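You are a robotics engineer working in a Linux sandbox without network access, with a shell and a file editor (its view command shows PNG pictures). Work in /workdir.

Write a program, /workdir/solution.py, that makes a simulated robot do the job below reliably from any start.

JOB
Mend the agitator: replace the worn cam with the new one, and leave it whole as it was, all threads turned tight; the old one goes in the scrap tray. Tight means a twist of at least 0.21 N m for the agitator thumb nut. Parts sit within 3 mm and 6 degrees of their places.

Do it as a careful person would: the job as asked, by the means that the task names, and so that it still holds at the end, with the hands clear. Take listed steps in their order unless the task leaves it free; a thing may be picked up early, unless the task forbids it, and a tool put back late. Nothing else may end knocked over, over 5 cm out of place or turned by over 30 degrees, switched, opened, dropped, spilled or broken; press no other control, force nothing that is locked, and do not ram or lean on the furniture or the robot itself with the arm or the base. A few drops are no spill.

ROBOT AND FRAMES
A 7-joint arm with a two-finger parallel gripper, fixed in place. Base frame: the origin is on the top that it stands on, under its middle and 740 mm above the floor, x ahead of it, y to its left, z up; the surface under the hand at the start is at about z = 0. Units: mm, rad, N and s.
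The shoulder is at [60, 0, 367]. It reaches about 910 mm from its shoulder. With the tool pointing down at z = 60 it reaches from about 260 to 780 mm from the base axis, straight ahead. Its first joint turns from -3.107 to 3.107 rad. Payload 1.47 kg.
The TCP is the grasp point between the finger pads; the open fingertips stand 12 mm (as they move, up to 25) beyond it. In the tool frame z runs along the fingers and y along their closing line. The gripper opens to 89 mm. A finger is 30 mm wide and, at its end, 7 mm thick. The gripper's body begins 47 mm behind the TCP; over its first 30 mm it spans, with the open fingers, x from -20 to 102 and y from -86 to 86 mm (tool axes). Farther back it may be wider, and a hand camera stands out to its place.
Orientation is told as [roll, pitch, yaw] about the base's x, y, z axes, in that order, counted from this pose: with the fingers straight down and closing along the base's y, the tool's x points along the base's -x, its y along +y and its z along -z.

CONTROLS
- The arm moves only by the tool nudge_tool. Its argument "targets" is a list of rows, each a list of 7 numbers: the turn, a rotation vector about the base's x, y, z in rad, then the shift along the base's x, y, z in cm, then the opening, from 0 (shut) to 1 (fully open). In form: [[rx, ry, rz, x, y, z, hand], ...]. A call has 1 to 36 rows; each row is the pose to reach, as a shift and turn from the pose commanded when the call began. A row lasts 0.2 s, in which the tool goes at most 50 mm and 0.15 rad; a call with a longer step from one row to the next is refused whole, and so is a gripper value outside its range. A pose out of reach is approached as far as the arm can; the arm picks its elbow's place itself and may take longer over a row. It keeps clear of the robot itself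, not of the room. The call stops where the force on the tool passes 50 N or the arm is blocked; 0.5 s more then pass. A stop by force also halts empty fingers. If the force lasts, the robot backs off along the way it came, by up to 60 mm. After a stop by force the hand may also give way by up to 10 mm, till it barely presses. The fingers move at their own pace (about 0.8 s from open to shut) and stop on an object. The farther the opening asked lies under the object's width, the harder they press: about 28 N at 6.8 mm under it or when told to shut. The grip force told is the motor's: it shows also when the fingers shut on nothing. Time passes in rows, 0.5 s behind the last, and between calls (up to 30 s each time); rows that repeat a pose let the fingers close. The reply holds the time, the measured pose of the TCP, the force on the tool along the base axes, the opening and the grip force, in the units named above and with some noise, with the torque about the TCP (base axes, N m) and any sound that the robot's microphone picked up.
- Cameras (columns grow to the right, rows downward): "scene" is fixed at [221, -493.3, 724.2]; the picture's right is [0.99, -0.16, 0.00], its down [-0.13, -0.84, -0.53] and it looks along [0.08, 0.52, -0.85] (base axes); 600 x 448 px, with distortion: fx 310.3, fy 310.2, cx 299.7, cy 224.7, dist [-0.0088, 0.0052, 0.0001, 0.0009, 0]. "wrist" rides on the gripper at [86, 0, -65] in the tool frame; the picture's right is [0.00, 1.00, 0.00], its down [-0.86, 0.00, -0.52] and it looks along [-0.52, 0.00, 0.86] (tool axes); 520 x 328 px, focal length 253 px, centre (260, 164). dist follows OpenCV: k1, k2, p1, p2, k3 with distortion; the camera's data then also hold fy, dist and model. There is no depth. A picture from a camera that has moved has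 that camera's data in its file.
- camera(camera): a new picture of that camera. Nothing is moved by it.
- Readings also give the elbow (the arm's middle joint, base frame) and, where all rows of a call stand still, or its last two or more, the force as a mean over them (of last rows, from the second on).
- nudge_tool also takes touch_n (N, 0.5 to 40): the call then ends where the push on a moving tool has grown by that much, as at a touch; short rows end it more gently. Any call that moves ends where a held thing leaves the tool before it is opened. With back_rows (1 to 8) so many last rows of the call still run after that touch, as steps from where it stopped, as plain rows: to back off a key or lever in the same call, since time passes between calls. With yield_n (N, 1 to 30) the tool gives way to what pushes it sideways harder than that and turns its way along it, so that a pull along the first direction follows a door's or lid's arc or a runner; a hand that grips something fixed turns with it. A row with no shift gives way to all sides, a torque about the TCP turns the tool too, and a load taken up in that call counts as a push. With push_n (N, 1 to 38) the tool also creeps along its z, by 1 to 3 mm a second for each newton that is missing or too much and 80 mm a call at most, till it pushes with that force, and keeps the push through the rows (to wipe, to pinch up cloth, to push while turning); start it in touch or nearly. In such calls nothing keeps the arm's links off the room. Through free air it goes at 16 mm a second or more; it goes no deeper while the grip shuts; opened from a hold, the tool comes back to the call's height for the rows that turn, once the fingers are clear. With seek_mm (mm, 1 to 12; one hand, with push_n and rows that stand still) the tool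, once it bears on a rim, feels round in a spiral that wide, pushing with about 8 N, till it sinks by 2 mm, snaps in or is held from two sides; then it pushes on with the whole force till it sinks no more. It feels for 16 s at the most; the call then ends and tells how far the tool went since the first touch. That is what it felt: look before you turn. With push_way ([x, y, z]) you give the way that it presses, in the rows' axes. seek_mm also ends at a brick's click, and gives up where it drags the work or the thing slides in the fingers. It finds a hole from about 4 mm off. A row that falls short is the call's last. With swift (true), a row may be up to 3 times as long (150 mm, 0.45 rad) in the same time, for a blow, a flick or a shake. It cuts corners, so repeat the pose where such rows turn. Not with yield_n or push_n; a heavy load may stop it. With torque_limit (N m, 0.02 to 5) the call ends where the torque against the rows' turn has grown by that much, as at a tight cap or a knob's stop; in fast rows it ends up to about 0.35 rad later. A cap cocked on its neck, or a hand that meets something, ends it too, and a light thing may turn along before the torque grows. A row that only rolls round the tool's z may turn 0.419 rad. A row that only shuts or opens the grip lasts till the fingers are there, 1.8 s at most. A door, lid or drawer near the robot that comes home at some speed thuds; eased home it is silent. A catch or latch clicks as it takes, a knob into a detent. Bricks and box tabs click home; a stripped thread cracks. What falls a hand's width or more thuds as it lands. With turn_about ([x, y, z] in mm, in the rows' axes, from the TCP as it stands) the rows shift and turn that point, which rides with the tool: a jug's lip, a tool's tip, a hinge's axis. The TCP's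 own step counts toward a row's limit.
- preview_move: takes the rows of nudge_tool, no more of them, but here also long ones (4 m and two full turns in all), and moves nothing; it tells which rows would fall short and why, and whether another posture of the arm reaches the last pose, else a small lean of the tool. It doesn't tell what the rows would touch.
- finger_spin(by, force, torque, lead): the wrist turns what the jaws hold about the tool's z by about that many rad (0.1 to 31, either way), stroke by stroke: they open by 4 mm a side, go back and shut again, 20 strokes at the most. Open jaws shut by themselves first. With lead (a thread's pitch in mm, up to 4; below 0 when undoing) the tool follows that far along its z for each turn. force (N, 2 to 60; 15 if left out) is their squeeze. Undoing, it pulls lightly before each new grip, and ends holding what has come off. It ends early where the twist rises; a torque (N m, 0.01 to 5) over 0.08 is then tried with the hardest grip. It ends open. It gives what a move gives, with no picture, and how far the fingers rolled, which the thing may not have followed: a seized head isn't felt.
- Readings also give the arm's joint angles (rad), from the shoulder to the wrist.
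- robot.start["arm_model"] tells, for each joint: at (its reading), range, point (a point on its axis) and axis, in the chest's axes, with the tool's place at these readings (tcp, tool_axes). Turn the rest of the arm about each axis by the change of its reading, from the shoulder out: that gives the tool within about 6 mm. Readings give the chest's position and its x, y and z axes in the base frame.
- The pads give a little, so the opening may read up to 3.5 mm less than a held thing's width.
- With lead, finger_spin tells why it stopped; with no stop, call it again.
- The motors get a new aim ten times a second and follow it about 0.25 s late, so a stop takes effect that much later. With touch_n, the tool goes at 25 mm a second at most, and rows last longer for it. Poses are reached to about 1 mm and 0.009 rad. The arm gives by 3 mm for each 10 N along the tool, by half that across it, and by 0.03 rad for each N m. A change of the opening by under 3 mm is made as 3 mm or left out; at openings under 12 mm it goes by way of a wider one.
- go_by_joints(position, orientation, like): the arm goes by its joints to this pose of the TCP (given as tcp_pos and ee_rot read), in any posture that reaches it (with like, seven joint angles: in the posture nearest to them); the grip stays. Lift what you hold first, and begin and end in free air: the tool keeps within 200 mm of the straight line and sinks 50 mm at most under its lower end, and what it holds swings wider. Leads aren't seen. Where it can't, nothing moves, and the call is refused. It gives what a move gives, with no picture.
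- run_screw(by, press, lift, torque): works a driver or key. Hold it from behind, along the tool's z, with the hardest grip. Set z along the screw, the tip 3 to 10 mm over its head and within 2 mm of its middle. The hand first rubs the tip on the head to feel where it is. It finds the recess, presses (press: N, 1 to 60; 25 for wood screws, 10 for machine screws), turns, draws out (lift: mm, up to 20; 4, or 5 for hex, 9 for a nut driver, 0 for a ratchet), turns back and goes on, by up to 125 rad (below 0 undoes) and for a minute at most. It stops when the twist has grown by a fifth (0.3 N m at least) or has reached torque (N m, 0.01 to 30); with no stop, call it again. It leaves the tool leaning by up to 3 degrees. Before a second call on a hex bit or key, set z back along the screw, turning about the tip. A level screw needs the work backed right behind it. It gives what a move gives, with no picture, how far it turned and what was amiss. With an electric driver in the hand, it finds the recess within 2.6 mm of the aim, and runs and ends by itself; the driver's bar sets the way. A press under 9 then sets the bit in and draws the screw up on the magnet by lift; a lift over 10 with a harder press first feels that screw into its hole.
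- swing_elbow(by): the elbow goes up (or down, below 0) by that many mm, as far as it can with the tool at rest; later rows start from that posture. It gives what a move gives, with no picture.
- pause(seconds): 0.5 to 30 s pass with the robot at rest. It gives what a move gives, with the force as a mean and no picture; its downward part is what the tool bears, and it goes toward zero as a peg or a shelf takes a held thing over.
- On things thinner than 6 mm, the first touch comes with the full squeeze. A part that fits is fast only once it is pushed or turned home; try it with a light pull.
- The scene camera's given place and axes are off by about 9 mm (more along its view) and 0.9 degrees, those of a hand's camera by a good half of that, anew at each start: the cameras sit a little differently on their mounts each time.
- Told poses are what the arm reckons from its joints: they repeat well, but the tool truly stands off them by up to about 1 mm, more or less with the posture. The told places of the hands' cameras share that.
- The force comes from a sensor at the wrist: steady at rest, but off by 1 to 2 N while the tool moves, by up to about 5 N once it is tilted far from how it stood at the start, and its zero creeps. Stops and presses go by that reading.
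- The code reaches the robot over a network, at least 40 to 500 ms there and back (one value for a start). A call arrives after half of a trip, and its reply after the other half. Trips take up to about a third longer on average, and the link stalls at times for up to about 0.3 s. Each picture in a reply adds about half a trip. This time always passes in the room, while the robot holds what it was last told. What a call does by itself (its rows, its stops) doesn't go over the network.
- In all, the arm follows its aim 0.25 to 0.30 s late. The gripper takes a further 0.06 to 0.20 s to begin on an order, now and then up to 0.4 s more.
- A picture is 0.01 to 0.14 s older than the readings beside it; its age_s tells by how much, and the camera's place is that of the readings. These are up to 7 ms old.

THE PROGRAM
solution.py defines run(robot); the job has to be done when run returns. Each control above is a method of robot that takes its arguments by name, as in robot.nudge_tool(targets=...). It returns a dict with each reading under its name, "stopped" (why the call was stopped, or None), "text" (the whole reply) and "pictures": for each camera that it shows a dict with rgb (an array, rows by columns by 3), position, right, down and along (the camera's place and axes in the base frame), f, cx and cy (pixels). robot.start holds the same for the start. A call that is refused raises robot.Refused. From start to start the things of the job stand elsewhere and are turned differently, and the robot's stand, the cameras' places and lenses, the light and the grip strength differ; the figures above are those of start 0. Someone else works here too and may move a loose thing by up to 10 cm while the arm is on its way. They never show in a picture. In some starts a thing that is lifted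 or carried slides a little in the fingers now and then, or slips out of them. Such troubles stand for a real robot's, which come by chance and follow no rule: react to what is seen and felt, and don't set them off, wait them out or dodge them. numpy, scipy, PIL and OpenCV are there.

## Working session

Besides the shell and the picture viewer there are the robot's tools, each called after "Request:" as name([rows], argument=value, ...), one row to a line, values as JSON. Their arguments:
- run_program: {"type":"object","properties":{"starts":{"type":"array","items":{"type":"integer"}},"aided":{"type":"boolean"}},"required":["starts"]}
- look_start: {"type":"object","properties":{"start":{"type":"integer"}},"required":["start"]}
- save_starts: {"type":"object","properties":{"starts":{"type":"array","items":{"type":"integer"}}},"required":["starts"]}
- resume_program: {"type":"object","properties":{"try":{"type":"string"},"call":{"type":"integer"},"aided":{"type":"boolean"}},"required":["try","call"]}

Start 0 reads:
time: 0.0
tcp_pos: [377.5, -267.9, 402.1]
ee_rot: [0.0, 0.0, 0.0]
force: [0.0, 0.0, 0.0]
moment: [0.0, 0.0, 0.0]
grip_width: 88.9
grasp_force: 0.1
joint angles: [-0.812, -0.216, 0.099, 2.053, 0.023, 1.304, 2.421]
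elbow: [56.0, 12.1, 664.1]
chest position: [0.0, -0.1, 366.9]
chest axes: [[1.0, 0.0004, 0.0], [-0.0004, 1.0, 0.0], [0.0, 0.0, 1.0]]
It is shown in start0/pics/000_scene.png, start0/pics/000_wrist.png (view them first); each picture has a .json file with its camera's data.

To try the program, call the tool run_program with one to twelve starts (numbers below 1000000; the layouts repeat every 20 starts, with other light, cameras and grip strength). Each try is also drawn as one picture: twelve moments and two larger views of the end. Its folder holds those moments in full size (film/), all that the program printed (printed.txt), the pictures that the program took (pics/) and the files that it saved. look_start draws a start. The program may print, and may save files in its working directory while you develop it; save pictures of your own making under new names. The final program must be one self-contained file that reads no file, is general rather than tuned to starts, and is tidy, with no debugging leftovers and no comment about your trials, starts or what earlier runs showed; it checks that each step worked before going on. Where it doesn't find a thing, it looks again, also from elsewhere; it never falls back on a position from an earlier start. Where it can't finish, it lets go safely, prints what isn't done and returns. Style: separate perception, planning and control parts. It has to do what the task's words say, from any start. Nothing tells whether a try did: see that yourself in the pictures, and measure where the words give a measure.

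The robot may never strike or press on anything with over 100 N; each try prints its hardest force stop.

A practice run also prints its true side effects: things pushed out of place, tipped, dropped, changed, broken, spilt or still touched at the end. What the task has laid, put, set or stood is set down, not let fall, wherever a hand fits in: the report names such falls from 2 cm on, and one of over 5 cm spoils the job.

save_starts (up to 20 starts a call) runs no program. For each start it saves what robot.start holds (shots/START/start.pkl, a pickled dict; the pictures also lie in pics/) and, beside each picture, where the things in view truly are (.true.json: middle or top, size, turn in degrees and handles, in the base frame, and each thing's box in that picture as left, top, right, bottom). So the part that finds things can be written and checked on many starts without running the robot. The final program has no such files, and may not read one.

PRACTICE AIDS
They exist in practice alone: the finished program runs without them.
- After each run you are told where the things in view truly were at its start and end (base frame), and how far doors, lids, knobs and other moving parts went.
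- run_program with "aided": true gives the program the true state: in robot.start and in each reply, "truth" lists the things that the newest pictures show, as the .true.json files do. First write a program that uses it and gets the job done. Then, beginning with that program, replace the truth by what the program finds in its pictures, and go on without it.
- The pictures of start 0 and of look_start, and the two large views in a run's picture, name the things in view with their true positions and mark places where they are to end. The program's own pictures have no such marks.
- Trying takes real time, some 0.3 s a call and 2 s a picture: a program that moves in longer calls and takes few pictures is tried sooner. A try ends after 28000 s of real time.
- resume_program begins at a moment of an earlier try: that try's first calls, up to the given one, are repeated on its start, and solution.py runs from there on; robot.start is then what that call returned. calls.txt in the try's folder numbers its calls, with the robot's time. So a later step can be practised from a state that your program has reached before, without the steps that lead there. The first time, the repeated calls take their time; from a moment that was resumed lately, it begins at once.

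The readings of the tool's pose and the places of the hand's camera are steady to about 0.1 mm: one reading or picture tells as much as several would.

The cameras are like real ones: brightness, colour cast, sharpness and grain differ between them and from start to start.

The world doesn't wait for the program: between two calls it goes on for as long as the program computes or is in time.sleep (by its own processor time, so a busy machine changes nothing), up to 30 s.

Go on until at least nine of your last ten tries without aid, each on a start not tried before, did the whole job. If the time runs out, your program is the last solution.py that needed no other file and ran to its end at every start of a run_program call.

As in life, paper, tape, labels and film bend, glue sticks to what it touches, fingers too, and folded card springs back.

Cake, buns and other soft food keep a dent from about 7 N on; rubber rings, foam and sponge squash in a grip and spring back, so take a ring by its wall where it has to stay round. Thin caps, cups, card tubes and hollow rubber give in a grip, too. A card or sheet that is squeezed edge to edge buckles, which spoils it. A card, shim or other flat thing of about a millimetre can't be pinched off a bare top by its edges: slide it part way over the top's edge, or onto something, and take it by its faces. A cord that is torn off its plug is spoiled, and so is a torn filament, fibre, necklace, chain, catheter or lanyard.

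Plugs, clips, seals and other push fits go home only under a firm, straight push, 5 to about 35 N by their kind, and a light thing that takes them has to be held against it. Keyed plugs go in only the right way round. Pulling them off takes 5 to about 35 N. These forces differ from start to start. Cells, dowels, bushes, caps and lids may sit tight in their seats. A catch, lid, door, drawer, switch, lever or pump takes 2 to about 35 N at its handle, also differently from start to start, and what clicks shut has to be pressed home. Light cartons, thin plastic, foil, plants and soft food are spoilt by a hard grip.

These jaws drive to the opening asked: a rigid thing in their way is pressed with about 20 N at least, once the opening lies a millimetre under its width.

```bash
cd /workdir && ls -laR . | head -50 && cat start0/pics/*.json
```

```text
.:
total 16
drwxr-xr-x  4 agent agent 4096 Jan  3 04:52 .
drwxr-xr-x 22 root  root  4096 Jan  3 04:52 ..
drwxr-xr-x  2 agent agent 4096 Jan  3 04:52 pics
drwxr-xr-x  3 agent agent 4096 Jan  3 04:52 start0

./pics:
total 8
drwxr-xr-x 2 agent agent 4096 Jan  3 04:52 .
drwxr-xr-x 4 agent agent 4096 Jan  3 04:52 ..

./start0:
total 12
drwxr-xr-x 3 agent agent 4096 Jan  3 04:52 .
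drwxr-xr-x 4 agent agent 4096 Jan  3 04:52 ..
drwxr-xr-x 2 agent agent 4096 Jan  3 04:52 pics

./start0/pics:
total 688
drwxr-xr-x 2 agent agent   4096 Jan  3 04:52 .
drwxr-xr-x 3 agent agent   4096 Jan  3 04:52 ..
-rw-r--r-- 1 agent agent    272 Jan  1  1970 000_scene.json
-rw-r--r-- 1 agent agent 435820 Jan  1  1970 000_scene.png
-rw-r--r-- 1 agent agent    192 Jan  1  1970 000_wrist.json
-rw-r--r-- 1 agent agent 246541 Jan  1  1970 000_wrist.png
{"position": [221.0, -493.3, 724.2], "right": [0.9879, -0.1554, 0.0], "down": [-0.132, -0.8392, -0.5276], "along": [0.082, 0.5212, -0.8495], "f": 310.3, "cx": 299.7, "cy": 224.7, "fy": 310.2, "dist": [-0.0088, 0.0052, 0.0001, 0.0009, 0], "model": "radial", "age_s": 0.046}{"position": [290.3, -267.8, 466.9], "right": [-0.0019, 1.0, -0.0005], "down": [0.856, 0.0019, 0.5169], "along": [0.5169, 0.0004, -0.856], "f": 253.4, "cx": 260.0, "cy": 164.0, "age_s": 0.025}
```

View /workdir/start0/pics/000_scene.png

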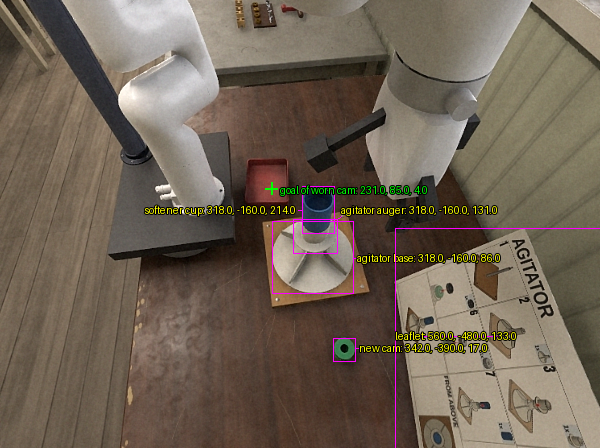

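View /workdir/start0/pics/000_wrist.png

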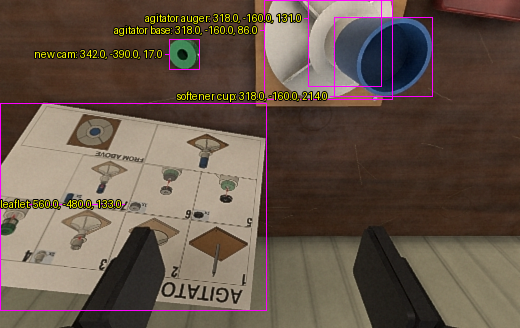

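Request:
save_starts(starts=[0,1,2,3,4,5,6,7,8,9,10,11,12,13,14,15,16,17,18,19])

```text
shots/0: start.pkl, pics/000_scene.true.json, pics/000_wrist.true.json
shots/1: start.pkl, pics/000_scene.true.json, pics/000_wrist.true.json
shots/2: start.pkl, pics/000_scene.true.json, pics/000_wrist.true.json
shots/3: start.pkl, pics/000_scene.true.json, pics/000_wrist.true.json
shots/4: start.pkl, pics/000_scene.true.json, pics/000_wrist.true.json
shots/5: start.pkl, pics/000_scene.true.json, pics/000_wrist.true.json
shots/6: start.pkl, pics/000_scene.true.json, pics/000_wrist.true.json
shots/7: start.pkl, pics/000_scene.true.json, pics/000_wrist.true.json
shots/8: start.pkl, pics/000_scene.true.json, pics/000_wrist.true.json
shots/9: start.pkl, pics/000_scene.true.json, pics/000_wrist.true.json
shots/10: start.pkl, pics/000_scene.true.json, pics/000_wrist.true.json
shots/11: start.pkl, pics/000_scene.true.json, pics/000_wrist.true.json
shots/12: start.pkl, pics/000_scene.true.json, pics/000_wrist.true.json
shots/13: start.pkl, pics/000_scene.true.json, pics/000_wrist.true.json
shots/14: start.pkl, pics/000_scene.true.json, pics/000_wrist.true.json
shots/15: start.pkl, pics/000_scene.true.json, pics/000_wrist.true.json
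shots/16: start.pkl, pics/000_scene.true.json, pics/000_wrist.true.json
shots/17: start.pkl, pics/000_scene.true.json, pics/000_wrist.true.json
shots/18: start.pkl, pics/000_scene.true.json, pics/000_wrist.true.json
shots/19: start.pkl, pics/000_scene.true.json, pics/000_wrist.true.json
```

Request:
look_start(start=1)

```text
time: 0.0
tcp_pos: [199.2, 425.0, 393.7]
ee_rot: [-0.002, 0.003, 0.003]
force: [-0.1, 0.0, 0.1]
moment: [0.0, -0.02, 0.0]
grip_width: 88.8
grasp_force: 0.0
joint angles: [1.133, -0.105, 0.113, 1.963, 0.016, 1.285, -1.902]
elbow: [64.1, 22.1, 664.1]
chest position: [-0.1, -0.1, 367.1]
chest axes: [[1.0, 0.0, 0.0], [0.0, 1.0, 0.0], [0.0, 0.0, 1.0]]
pictures: runs/002_start1/pics/000_scene.png, runs/002_start1/pics/000_wrist.png
```

```bash
cd /workdir && ls shots/0 shots/0/pics; cat shots/0/pics/000_scene.true.json; echo; cat shots/0/pics/000_wrist.true.json; echo; python3 -c "
import pickle
d=pickle.load(open('shots/0/start.pkl','rb'))
for k,v in d.items():
    if k=='pictures':
        for c,p in v.items():
            print(c,{a:(b if a!='rgb' else b.shape) for a,b in p.items()})
    else: print(k,v)
"; nproc; free -g; python3 -c "import cv2,scipy,numpy;print(cv2.__version__,scipy.__version__,numpy.__version__)"; pip list 2>/dev/null
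```

```text
shots/0:
pics
start.pkl

shots/0/pics:
000_scene.json
000_scene.png
000_scene.true.json
000_wrist.json
000_wrist.png
000_wrist.true.json
{"time_s": 0.0, "things": [{"name": "agitator base", "centre": [318.0, -160.0, 86.0], "size": [200.0, 190.0, 140.0], "yaw": -90.0, "tilt": 0, "foot_top_z": [16.0, 156.0], "box": [272, 221, 353, 293]}, {"name": "agitator auger", "centre": [318.0, -160.0, 131.0], "size": [96.0, 96.0, 90.0], "yaw": -90.0, "tilt": 0, "foot_top_z": [86.0, 176.0], "box": [293, 219, 337, 253]}, {"name": "new cam", "centre": [342.0, -390.0, 17.0], "size": [44.0, 42.0, 34.0], "yaw": 63.0, "tilt": 0, "foot_top_z": [0.0, 34.0], "box": [333, 338, 355, 361]}, {"name": "softener cup", "centre": [318.0, -160.0, 214.0], "size": [58.0, 58.0, 76.0], "yaw": -90.0, "tilt": 0, "foot_top_z": [176.0, 252.0], "box": [302, 186, 334, 233]}, {"name": "scrap", "top": [231.0, 85.0, 4.0], "size": [154.0, 114.0], "yaw": -97.0}, {"name": "leaflet", "centre": [560.0, -480.0, 133.0], "size": [420.0, 193.0, 265.0], "yaw": -100.0, "tilt": 0, "foot_top_z": [0.0, 265.0], "box": [395, 228, 604, 451]}]}
{"time_s": 0.0, "things": [{"name": "agitator base", "centre": [318.0, -160.0, 86.0], "size": [200.0, 190.0, 140.0], "yaw": -90.0, "tilt": 0, "foot_top_z": [16.0, 156.0], "box": [264, 0, 392, 99]}, {"name": "agitator auger", "centre": [318.0, -160.0, 131.0], "size": [96.0, 96.0, 90.0], "yaw": -90.0, "tilt": 0, "foot_top_z": [86.0, 176.0], "box": [308, 0, 381, 86]}, {"name": "new cam", "centre": [342.0, -390.0, 17.0], "size": [44.0, 42.0, 34.0], "yaw": 63.0, "tilt": 0, "foot_top_z": [0.0, 34.0], "box": [169, 39, 199, 69]}, {"name": "softener cup", "centre": [318.0, -160.0, 214.0], "size": [58.0, 58.0, 76.0], "yaw": -90.0, "tilt": 0, "foot_top_z": [176.0, 252.0], "box": [334, 17, 432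, 96]}, {"name": "scrap", "top": [231.0, 85.0, 4.0], "size": [154.0, 114.0], "yaw": -97.0}, {"name": "leaflet", "centre": [560.0, -480.0, 133.0], "size": [420.0, 193.0, 265.0], "yaw": -100.0, "tilt": 0, "foot_top_z": [0.0, 265.0], "box": [0, 103, 266, 310]}]}
stopped None
text time: 0.0
tcp_pos: [377.5, -267.9, 402.1]
ee_rot: [0.0, 0.0, 0.0]
force: [0.0, 0.0, 0.0]
moment: [0.0, 0.0, 0.0]
grip_width: 88.9
grasp_force: 0.1
joint angles: [-0.812, -0.216, 0.099, 2.053, 0.023, 1.304, 2.421]
elbow: [56.0, 12.1, 664.1]
chest position: [0.0, -0.1, 366.9]
chest axes: [[1.0, 0.0004, 0.0], [-0.0004, 1.0, 0.0], [0.0, 0.0, 1.0]]
time 0.0
tcp_pos [377.5, -267.9, 402.1]
ee_rot [0.0, 0.0, 0.0]
force [0.0, 0.0, 0.0]
moment [0.0, 0.0, 0.0]
grip_width 88.9
grasp_force 0.1
joint angles [-0.812, -0.216, 0.099, 2.053, 0.023, 1.304, 2.421]
elbow [56.0, 12.1, 664.1]
chest position [0.0, -0.1, 366.9]
chest axes [[1.0, 0.0004, 0.0], [-0.0004, 1.0, 0.0], [0.0, 0.0, 1.0]]
scene {'position': array([ 221. , -493.3,  724.2]), 'right': array([ 0.9879, -0.1554,  0.    ]), 'down': array([-0.132 , -0.8392, -0.5276]), 'along': array([ 0.082 ,  0.5212, -0.8495]), 'f': 310.3, 'cx': 299.7, 'cy': 224.7, 'fy': 310.2, 'dist': array([-0.0088,  0.0052,  0.0001,  0.0009,  0.    ]), 'model': 'radial', 'age_s': 0.046, 'rgb': (448, 600, 3)}
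wrist {'position': array([ 290.3, -267.8,  466.9]), 'right': array([-1.9e-03,  1.0e+00, -5.0e-04]), 'down': array([0.856 , 0.0019, 0.5169]), 'along': array([ 5.169e-01,  4.000e-04, -8.560e-01]), 'f': 253.4, 'cx': 260.0, 'cy': 164.0, 'age_s': 0.025, 'rgb': (328, 520, 3)}
arm_model {'at': [-0.8114, -0.2166, 0.09879, 2.05321, 0.02234, 1.30428, 2.4206], 'range': [[-3.05433, 3.05433], [-2.02458, 2.05949], [-3.05433, 3.05433], [-0.05236, 3.15905], [-3.05433, 3.05433], [-1.65806, 3.10669], [-3.05433, 3.05433]], 'point': [[60.0, 0.0, 0.0], [60.0, 0.0, 0.0], [16.7, 45.7, 286.2], [55.5, 12.2, 297.4], [320.3, -218.0, 281.8], [320.3, -218.0, 281.8], [377.4, -268.1, 184.8]], 'axis': [[0.0, 0.0, 1.0], [0.7252, 0.6885, 0.0], [-0.1479, 0.1558, 0.9766], [0.6553, 0.755, -0.0212], [0.7248, -0.6365, -0.2637], [0.6599, 0.7513, 0.0004], [0.0, 0.0006, -1.0]], 'slides': [False, False, False, False, False, False, False], 'tcp': [377.4, -268.0, 35.0], 'tool_axes': [[-1.0, -0.0003, 0.0], [-0.0003, 1.0, 0.0006], [0.0, 0.0006, -1.0]]}
2
               total        used        free      shared  buff/cache   available
Mem:               3           0           3           0           0           3
Swap:              0           0           0
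4.12.0 1.16.1 2.3.5
```

View /workdir/runs/002_start1/pics/000_scene.png

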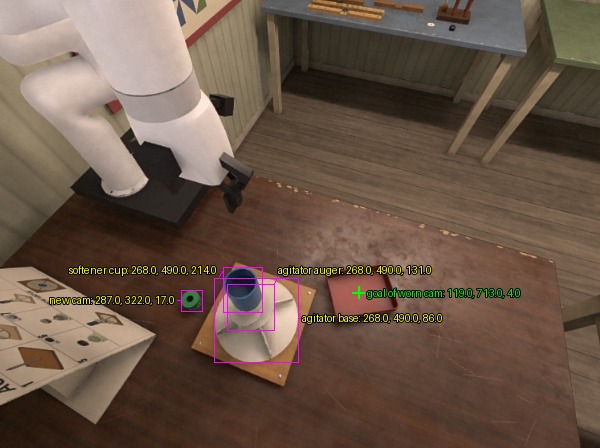

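View /workdir/runs/002_start1/pics/000_wrist.png

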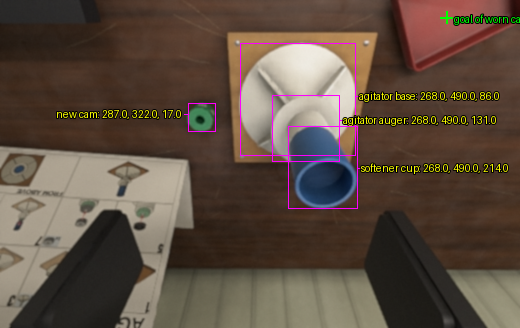

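```bash
cd /workdir && mkdir -p dev && cat > dev/tab.py <<'E'
import pickle,json,numpy as np,cv2
S=[];W=[]
for s in range(20):
    d=pickle.load(open(f'shots/{s}/start.pkl','rb'))
    th={}
    for c in ('scene','wrist'):
        for t in json.load(open(f'shots/{s}/pics/000_{c}.true.json'))['things']: th[t['name']]=t
    print(s,'tcp',d['tcp_pos'],d['ee_rot'],'cam',d['pictures']['scene']['position'],d['pictures']['scene']['f'],d['pictures']['scene']['rgb'].shape,d['pictures']['wrist']['f'],d['pictures']['wrist']['rgb'].shape,'chest',d['chest position'],'q',d['joint angles'])
    for n,t in th.items(): print('    ',n,t.get('centre',t.get('top')),t['size'],t['yaw'],t.get('foot_top_z'))
    S.append(d['pictures']['scene']['rgb']);W.append(d['pictures']['wrist']['rgb'])
for k in range(0,20,10):
  pass
def mont(L,c): return np.vstack([np.hstack(L[i:i+c]) for i in range(0,len(L),c)])
cv2.imwrite('dev/m_s0.png',mont(S[:12],3)[...,::-1]);cv2.imwrite('dev/m_s1.png',mont(S[11:],3)[...,::-1]);cv2.imwrite('dev/m_w.png',mont(W,4)[...,::-1])
E
python3 dev/tab.py
```

```text
0 tcp [377.5, -267.9, 402.1] [0.0, 0.0, 0.0] cam [ 221.  -493.3  724.2] 310.3 (448, 600, 3) 253.4 (328, 520, 3) chest [0.0, -0.1, 366.9] q [-0.812, -0.216, 0.099, 2.053, 0.023, 1.304, 2.421]
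     agitator base [318.0, -160.0, 86.0] [200.0, 190.0, 140.0] -90.0 [16.0, 156.0]
     agitator auger [318.0, -160.0, 131.0] [96.0, 96.0, 90.0] -90.0 [86.0, 176.0]
     new cam [342.0, -390.0, 17.0] [44.0, 42.0, 34.0] 63.0 [0.0, 34.0]
     softener cup [318.0, -160.0, 214.0] [58.0, 58.0, 76.0] -90.0 [176.0, 252.0]
     scrap [231.0, 85.0, 4.0] [154.0, 114.0] -97.0 None
     leaflet [560.0, -480.0, 133.0] [420.0, 193.0, 265.0] -100.0 [0.0, 265.0]
1 tcp [199.2, 425.0, 393.7] [-0.002, 0.003, 0.003] cam [393.7 647.8 724.2] 283.2 (448, 600, 3) 253.4 (328, 520, 3) chest [-0.1, -0.1, 367.1] q [1.133, -0.105, 0.113, 1.963, 0.016, 1.285, -1.902]
     agitator base [268.0, 490.0, 86.0] [200.0, 190.0, 140.0] -90.0 [16.0, 156.0]
     agitator auger [268.0, 490.0, 131.0] [96.0, 96.0, 90.0] -90.0 [86.0, 176.0]
     new cam [287.0, 322.0, 17.0] [44.0, 42.0, 34.0] -179.0 [0.0, 34.0]
     softener cup [268.0, 490.0, 214.0] [58.0, 58.0, 76.0] -90.0 [176.0, 252.0]
     scrap [119.0, 713.0, 4.0] [154.0, 114.0] -61.0 None
2 tcp [325.5, -328.5, 448.0] [0.002, 0.0, 0.0] cam [221.8 488.2 570.4] 312.3 (448, 600, 3) 253.4 (328, 520, 3) chest [-0.1, 0.1, 367.0] q [-0.77, -0.188, -0.108, 1.894, -0.019, 1.436, 2.267]
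     agitator base [318.0, -560.0, 86.0] [200.0, 190.0, 140.0] -90.0 [16.0, 156.0]
     agitator auger [318.0, -560.0, 131.0] [96.0, 96.0, 90.0] -90.0 [86.0, 176.0]
     new cam [232.0, -766.0, 17.0] [44.0, 42.0, 34.0] -20.0 [0.0, 34.0]
     softener cup [318.0, -560.0, 214.0] [58.0, 58.0, 76.0] -90.0 [176.0, 252.0]
     scrap [279.0, -259.0, 4.0] [154.0, 114.0] -55.0 None
     scrap tray [279.0, -259.0, 15.0] [160.0, 120.0, 30.0] -55.0 [0.0, 30.0]
3 tcp [441.6, 32.5, 419.0] [0.0, 0.0, 0.0] cam [223.4 638.2 571.6] 250.7 (448, 600, 3) 253.4 (328, 520, 3) chest [0.1, 0.1, 366.9] q [1.429, -0.74, -0.955, 2.066, -0.583, 1.564, -2.513]
     agitator base [490.0, -268.0, 86.0] [200.0, 190.0, 140.0] -180.0 [16.0, 156.0]
     agitator auger [490.0, -268.0, 131.0] [96.0, 96.0, 90.0] -180.0 [86.0, 176.0]
     new cam [309.0, -202.0, 17.0] [44.0, 42.0, 34.0] -31.0 [0.0, 34.0]
     softener cup [490.0, -268.0, 214.0] [58.0, 58.0, 76.0] -180.0 [176.0, 252.0]
     scrap [755.0, -163.0, 4.0] [154.0, 114.0] 161.0 None
4 tcp [350.9, 301.4, 400.7] [0.0, 0.0, -0.004] cam [  58.  -492.6  568.4] 250.4 (448, 600, 3) 253.4 (328, 520, 3) chest [-0.0, 0.0, 367.0] q [0.684, -0.206, 0.108, 2.046, 0.023, 1.3, -2.356]
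     agitator base [465.0, 15.0, 86.0] [200.0, 190.0, 140.0] -135.0 [16.0, 156.0]
     agitator auger [465.0, 15.0, 131.0] [96.0, 96.0, 90.0] -135.0 [86.0, 176.0]
     new cam [309.0, -147.0, 17.0] [44.0, 42.0, 34.0] -114.0 [0.0, 34.0]
     softener cup [465.0, 15.0, 214.0] [58.0, 58.0, 76.0] -135.0 [176.0, 252.0]
     scrap [720.0, 259.0, 4.0] [154.0, 114.0] -111.0 None
5 tcp [475.9, 241.5, 471.1] [-0.002, 0.0, 0.0] cam [ 397.5 -488.6  569.6] 304.6 (448, 600, 3) 253.4 (328, 520, 3) chest [0.0, 0.0, 366.8] q [0.4, 0.023, 0.129, 1.602, -0.003, 1.518, -2.611]
     agitator base [460.0, 318.0, 86.0] [200.0, 190.0, 140.0] 0.0 [16.0, 156.0]
     agitator auger [460.0, 318.0, 131.0] [96.0, 96.0, 90.0] 0.0 [86.0, 176.0]
     new cam [711.0, 167.0, 17.0] [44.0, 42.0, 34.0] -67.0 [0.0, 34.0]
     softener cup [460.0, 318.0, 214.0] [58.0, 58.0, 76.0] 0.0 [176.0, 252.0]
     scrap [222.0, 393.0, 4.0] [154.0, 114.0] 35.0 None
6 tcp [364.3, 23.5, 492.6] [0.002, -0.002, 0.0] cam [  57.8 -492.   568.8] 241.8 (448, 600, 3) 253.4 (328, 520, 3) chest [0.4, 0.2, 366.9] q [1.365, -0.901, -0.681, 2.025, -0.539, 1.848, -2.407]
     agitator base [409.0, 41.0, 86.0] [200.0, 190.0, 140.0] -45.0 [16.0, 156.0]
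     agitator auger [409.0, 41.0, 131.0] [96.0, 96.0, 90.0] -45.0 [86.0, 176.0]
     new cam [546.0, -171.0, 17.0] [44.0, 42.0, 34.0] -2.0 [0.0, 34.0]
     softener cup [409.0, 41.0, 214.0] [58.0, 58.0, 76.0] -45.0 [176.0, 252.0]
     scrap [255.0, 326.0, 4.0] [154.0, 114.0] -58.0 None
7 tcp [272.8, 456.0, 411.7] [0.0, 0.0, 0.0] cam [ 404.2 -641.3  726.6] 262.5 (448, 600, 3) 253.4 (328, 520, 3) chest [0.0, 0.1, 366.9] q [1.012, 0.082, 0.127, 1.702, -0.01, 1.36, -1.998]
     agitator base [460.0, 318.0, 86.0] [200.0, 190.0, 140.0] 0.0 [16.0, 156.0]
     agitator auger [460.0, 318.0, 131.0] [96.0, 96.0, 90.0] 0.0 [86.0, 176.0]
     new cam [692.0, 188.0, 17.0] [44.0, 42.0, 34.0] -18.0 [0.0, 34.0]
     softener cup [460.0, 318.0, 214.0] [58.0, 58.0, 76.0] 0.0 [176.0, 252.0]
     scrap [126.0, 343.0, 4.0] [154.0, 114.0] 0.0 None
     scrap tray [126.0, 343.0, 15.0] [160.0, 120.0, 30.0] 0.0 [0.0, 30.0]
8 tcp [425.9, -113.5, 449.9] [0.0, 0.0, 0.0] cam [ 56.  640.5 569. ] 280.5 (448, 600, 3) 253.4 (328, 520, 3) chest [0.1, 0.1, 367.0] q [-0.646, -0.335, 0.283, 2.012, 0.093, 1.452, 2.752]
     agitator base [536.0, 228.0, 86.0] [200.0, 190.0, 140.0] -135.0 [16.0, 156.0]
     agitator auger [536.0, 228.0, 131.0] [96.0, 96.0, 90.0] -135.0 [86.0, 176.0]
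     new cam [324.0, 144.0, 17.0] [44.0, 42.0, 34.0] -36.0 [0.0, 34.0]
     softener cup [536.0, 228.0, 214.0] [58.0, 58.0, 76.0] -135.0 [176.0, 252.0]
     scrap [624.0, 494.0, 4.0] [154.0, 114.0] -171.0 None
     leaflet [490.0, -269.0, 133.0] [420.0, 193.0, 265.0] -132.0 [0.0, 265.0]
9 tcp [329.0, 232.5, 462.8] [0.0, 0.0, 0.0] cam [ 401.3 -639.3  568.2] 235.8 (448, 600, 3) 253.4 (328, 520, 3) chest [-0.0, -0.1, 367.0] q [0.806, -0.408, -0.072, 2.049, -0.028, 1.501, -2.4]
     agitator base [510.0, 268.0, 86.0] [200.0, 190.0, 140.0] 0.0 [16.0, 156.0]
     agitator auger [510.0, 268.0, 131.0] [96.0, 96.0, 90.0] 0.0 [86.0, 176.0]
     new cam [795.0, 69.0, 17.0] [44.0, 42.0, 34.0] -61.0 [0.0, 34.0]
     softener cup [510.0, 268.0, 214.0] [58.0, 58.0, 76.0] 0.0 [176.0, 252.0]
     scrap [266.0, 173.0, 4.0] [154.0, 114.0] 23.0 None
10 tcp [381.8, 86.9, 399.9] [-0.002, 0.0, -0.002] cam [ 50.8 489.8 567.4] 212.4 (448, 600, 3) 253.4 (328, 520, 3) chest [0.1, 0.1, 367.0] q [1.201, -0.698, -0.689, 2.276, -0.426, 1.452, -2.449]
     agitator base [409.0, 41.0, 86.0] [200.0, 190.0, 140.0] -45.0 [16.0, 156.0]
     agitator auger [409.0, 41.0, 131.0] [96.0, 96.0, 90.0] -45.0 [86.0, 176.0]
     new cam [561.0, -266.0, 17.0] [44.0, 42.0, 34.0] -54.0 [0.0, 34.0]
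     softener cup [409.0, 41.0, 214.0] [58.0, 58.0, 76.0] -45.0 [176.0, 252.0]
     scrap [221.0, 271.0, 4.0] [154.0, 114.0] -51.0 None
11 tcp [421.7, -231.2, 439.4] [0.0, 0.0, 0.002] cam [  56.2 -490.8  568.5] 313.0 (448, 600, 3) 253.4 (328, 520, 3) chest [-0.1, -0.0, 366.9] q [-0.885, -0.175, 0.286, 1.899, 0.049, 1.41, 2.529]
     agitator base [338.0, -30.0, 86.0] [200.0, 190.0, 140.0] -45.0 [16.0, 156.0]
     agitator auger [338.0, -30.0, 131.0] [96.0, 96.0, 90.0] -45.0 [86.0, 176.0]
     new cam [387.0, -265.0, 17.0] [44.0, 42.0, 34.0] -69.0 [0.0, 34.0]
     softener cup [338.0, -30.0, 214.0] [58.0, 58.0, 76.0] -45.0 [176.0, 252.0]
     scrap [171.0, 247.0, 4.0] [154.0, 114.0] -66.0 None
12 tcp [328.8, -322.4, 392.3] [-0.002, -0.002, -0.002] cam [  54.  -495.6  723.7] 273.0 (448, 600, 3) 253.4 (328, 520, 3) chest [-0.0, 0.0, 366.9] q [-0.948, -0.201, 0.066, 2.066, 0.014, 1.274, 2.255]
     agitator base [318.0, -260.0, 86.0] [200.0, 190.0, 140.0] -90.0 [16.0, 156.0]
     agitator auger [318.0, -260.0, 131.0] [96.0, 96.0, 90.0] -90.0 [86.0, 176.0]
     new cam [320.0, -448.0, 17.0] [44.0, 42.0, 34.0] 163.0 [0.0, 34.0]
     softener cup [318.0, -260.0, 214.0] [58.0, 58.0, 76.0] -90.0 [176.0, 252.0]
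     scrap [414.0, 11.0, 4.0] [154.0, 114.0] -102.0 None
13 tcp [357.1, 76.9, 424.0] [-0.001, 0.0, 0.0] cam [405.6 489.7 569.9] 296.4 (448, 600, 3) 253.4 (328, 520, 3) chest [0.1, -0.0, 366.8] q [1.035, -0.723, -0.538, 2.276, -0.347, 1.518, -2.508]
     agitator base [440.0, -318.0, 86.0] [200.0, 190.0, 140.0] -180.0 [16.0, 156.0]
     agitator auger [440.0, -318.0, 131.0] [96.0, 96.0, 90.0] -180.0 [86.0, 176.0]
     new cam [229.0, -246.0, 17.0] [44.0, 42.0, 34.0] -20.0 [0.0, 34.0]
     softener cup [440.0, -318.0, 214.0] [58.0, 58.0, 76.0] -180.0 [176.0, 252.0]
     scrap [744.0, -176.0, 4.0] [154.0, 114.0] -168.0 None
14 tcp [435.6, -155.1, 388.6] [0.0, 0.002, 0.0] cam [  52.6 -638.   571.6] 274.3 (448, 600, 3) 253.4 (328, 520, 3) chest [0.1, 0.1, 366.7] q [-0.806, -0.262, 0.37, 2.115, 0.098, 1.272, 2.665]
     agitator base [409.0, 41.0, 86.0] [200.0, 190.0, 140.0] -45.0 [16.0, 156.0]
     agitator auger [409.0, 41.0, 131.0] [96.0, 96.0, 90.0] -45.0 [86.0, 176.0]
     new cam [601.0, -175.0, 17.0] [44.0, 42.0, 34.0] -74.0 [0.0, 34.0]
     softener cup [409.0, 41.0, 214.0] [58.0, 58.0, 76.0] -45.0 [176.0, 252.0]
     scrap [315.0, 271.0, 4.0] [154.0, 114.0] -63.0 None
15 tcp [-44.3, -403.0, 392.5] [0.0, 0.0, 0.002] cam [ 394.1 -495.4  724.6] 311.5 (448, 600, 3) 253.4 (328, 520, 3) chest [-0.1, -0.1, 366.9] q [-1.913, -0.211, 0.079, 2.075, 0.017, 1.276, 1.302]
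     agitator base [168.0, -260.0, 86.0] [200.0, 190.0, 140.0] -90.0 [16.0, 156.0]
     agitator auger [168.0, -260.0, 131.0] [96.0, 96.0, 90.0] -90.0 [86.0, 176.0]
     new cam [202.0, -430.0, 17.0] [44.0, 42.0, 34.0] 176.0 [0.0, 34.0]
     softener cup [168.0, -260.0, 214.0] [58.0, 58.0, 76.0] -90.0 [176.0, 252.0]
     scrap [267.0, -7.0, 4.0] [154.0, 114.0] -109.0 None
16 tcp [174.9, 320.7, 444.3] [0.0, 0.0, 0.0] cam [ 403.7 -487.9  573.3] 238.4 (448, 600, 3) 253.4 (328, 520, 3) chest [-0.1, 0.0, 367.1] q [1.089, -0.468, 0.105, 2.147, 0.047, 1.461, -1.963]
     agitator base [560.0, 318.0, 86.0] [200.0, 190.0, 140.0] 0.0 [16.0, 156.0]
     agitator auger [560.0, 318.0, 131.0] [96.0, 96.0, 90.0] 0.0 [86.0, 176.0]
     new cam [761.0, 131.0, 17.0] [44.0, 42.0, 34.0] 91.0 [0.0, 34.0]
     softener cup [560.0, 318.0, 214.0] [58.0, 58.0, 76.0] 0.0 [176.0, 252.0]
     scrap [316.0, 296.0, 4.0] [154.0, 114.0] 16.0 None
17 tcp [390.3, -34.8, 434.4] [0.0, 0.0, 0.0] cam [ 404.8 -639.   570.6] 305.5 (448, 600, 3) 253.4 (328, 520, 3) chest [0.1, 0.1, 367.0] q [1.182, -0.899, -0.798, 2.152, -0.6, 1.688, -2.608]
     agitator base [610.0, 168.0, 86.0] [200.0, 190.0, 140.0] 0.0 [16.0, 156.0]
     agitator auger [610.0, 168.0, 131.0] [96.0, 96.0, 90.0] 0.0 [86.0, 176.0]
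     new cam [739.0, -50.0, 17.0] [44.0, 42.0, 34.0] -166.0 [0.0, 34.0]
     softener cup [610.0, 168.0, 214.0] [58.0, 58.0, 76.0] 0.0 [176.0, 252.0]
     scrap [362.0, 62.0, 4.0] [154.0, 114.0] -9.0 None
     scrap tray [362.0, 62.0, 15.0] [160.0, 120.0, 30.0] -9.0 [0.0, 30.0]
18 tcp [391.8, -2.8, 455.2] [0.0, 0.0, 0.0] cam [228.3 641.9 569.7] 238.9 (448, 600, 3) 253.4 (328, 520, 3) chest [0.2, 0.0, 366.9] q [1.419, -0.979, -0.799, 2.073, -0.658, 1.812, -2.426]
     agitator base [318.0, -160.0, 86.0] [200.0, 190.0, 140.0] -90.0 [16.0, 156.0]
     agitator auger [318.0, -160.0, 131.0] [96.0, 96.0, 90.0] -90.0 [86.0, 176.0]
     new cam [226.0, -436.0, 17.0] [44.0, 42.0, 34.0] 51.0 [0.0, 34.0]
     softener cup [318.0, -160.0, 214.0] [58.0, 58.0, 76.0] -90.0 [176.0, 252.0]
     scrap [389.0, 196.0, 4.0] [154.0, 114.0] -88.0 None
19 tcp [174.8, -387.0, 401.3] [0.002, 0.0, 0.0] cam [392.7 641.8 568.5] 267.2 (448, 600, 3) 253.4 (328, 520, 3) chest [-0.1, 0.1, 366.9] q [-1.381, -0.255, 0.087, 2.091, 0.023, 1.306, 1.838]
     agitator base [218.0, -260.0, 86.0] [200.0, 190.0, 140.0] -90.0 [16.0, 156.0]
     agitator auger [218.0, -260.0, 131.0] [96.0, 96.0, 90.0] -90.0 [86.0, 176.0]
     new cam [209.0, -514.0, 17.0] [44.0, 42.0, 34.0] -65.0 [0.0, 34.0]
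     softener cup [218.0, -260.0, 214.0] [58.0, 58.0, 76.0] -90.0 [176.0, 252.0]
     scrap [304.0, -23.0, 4.0] [154.0, 114.0] -81.0 None
```

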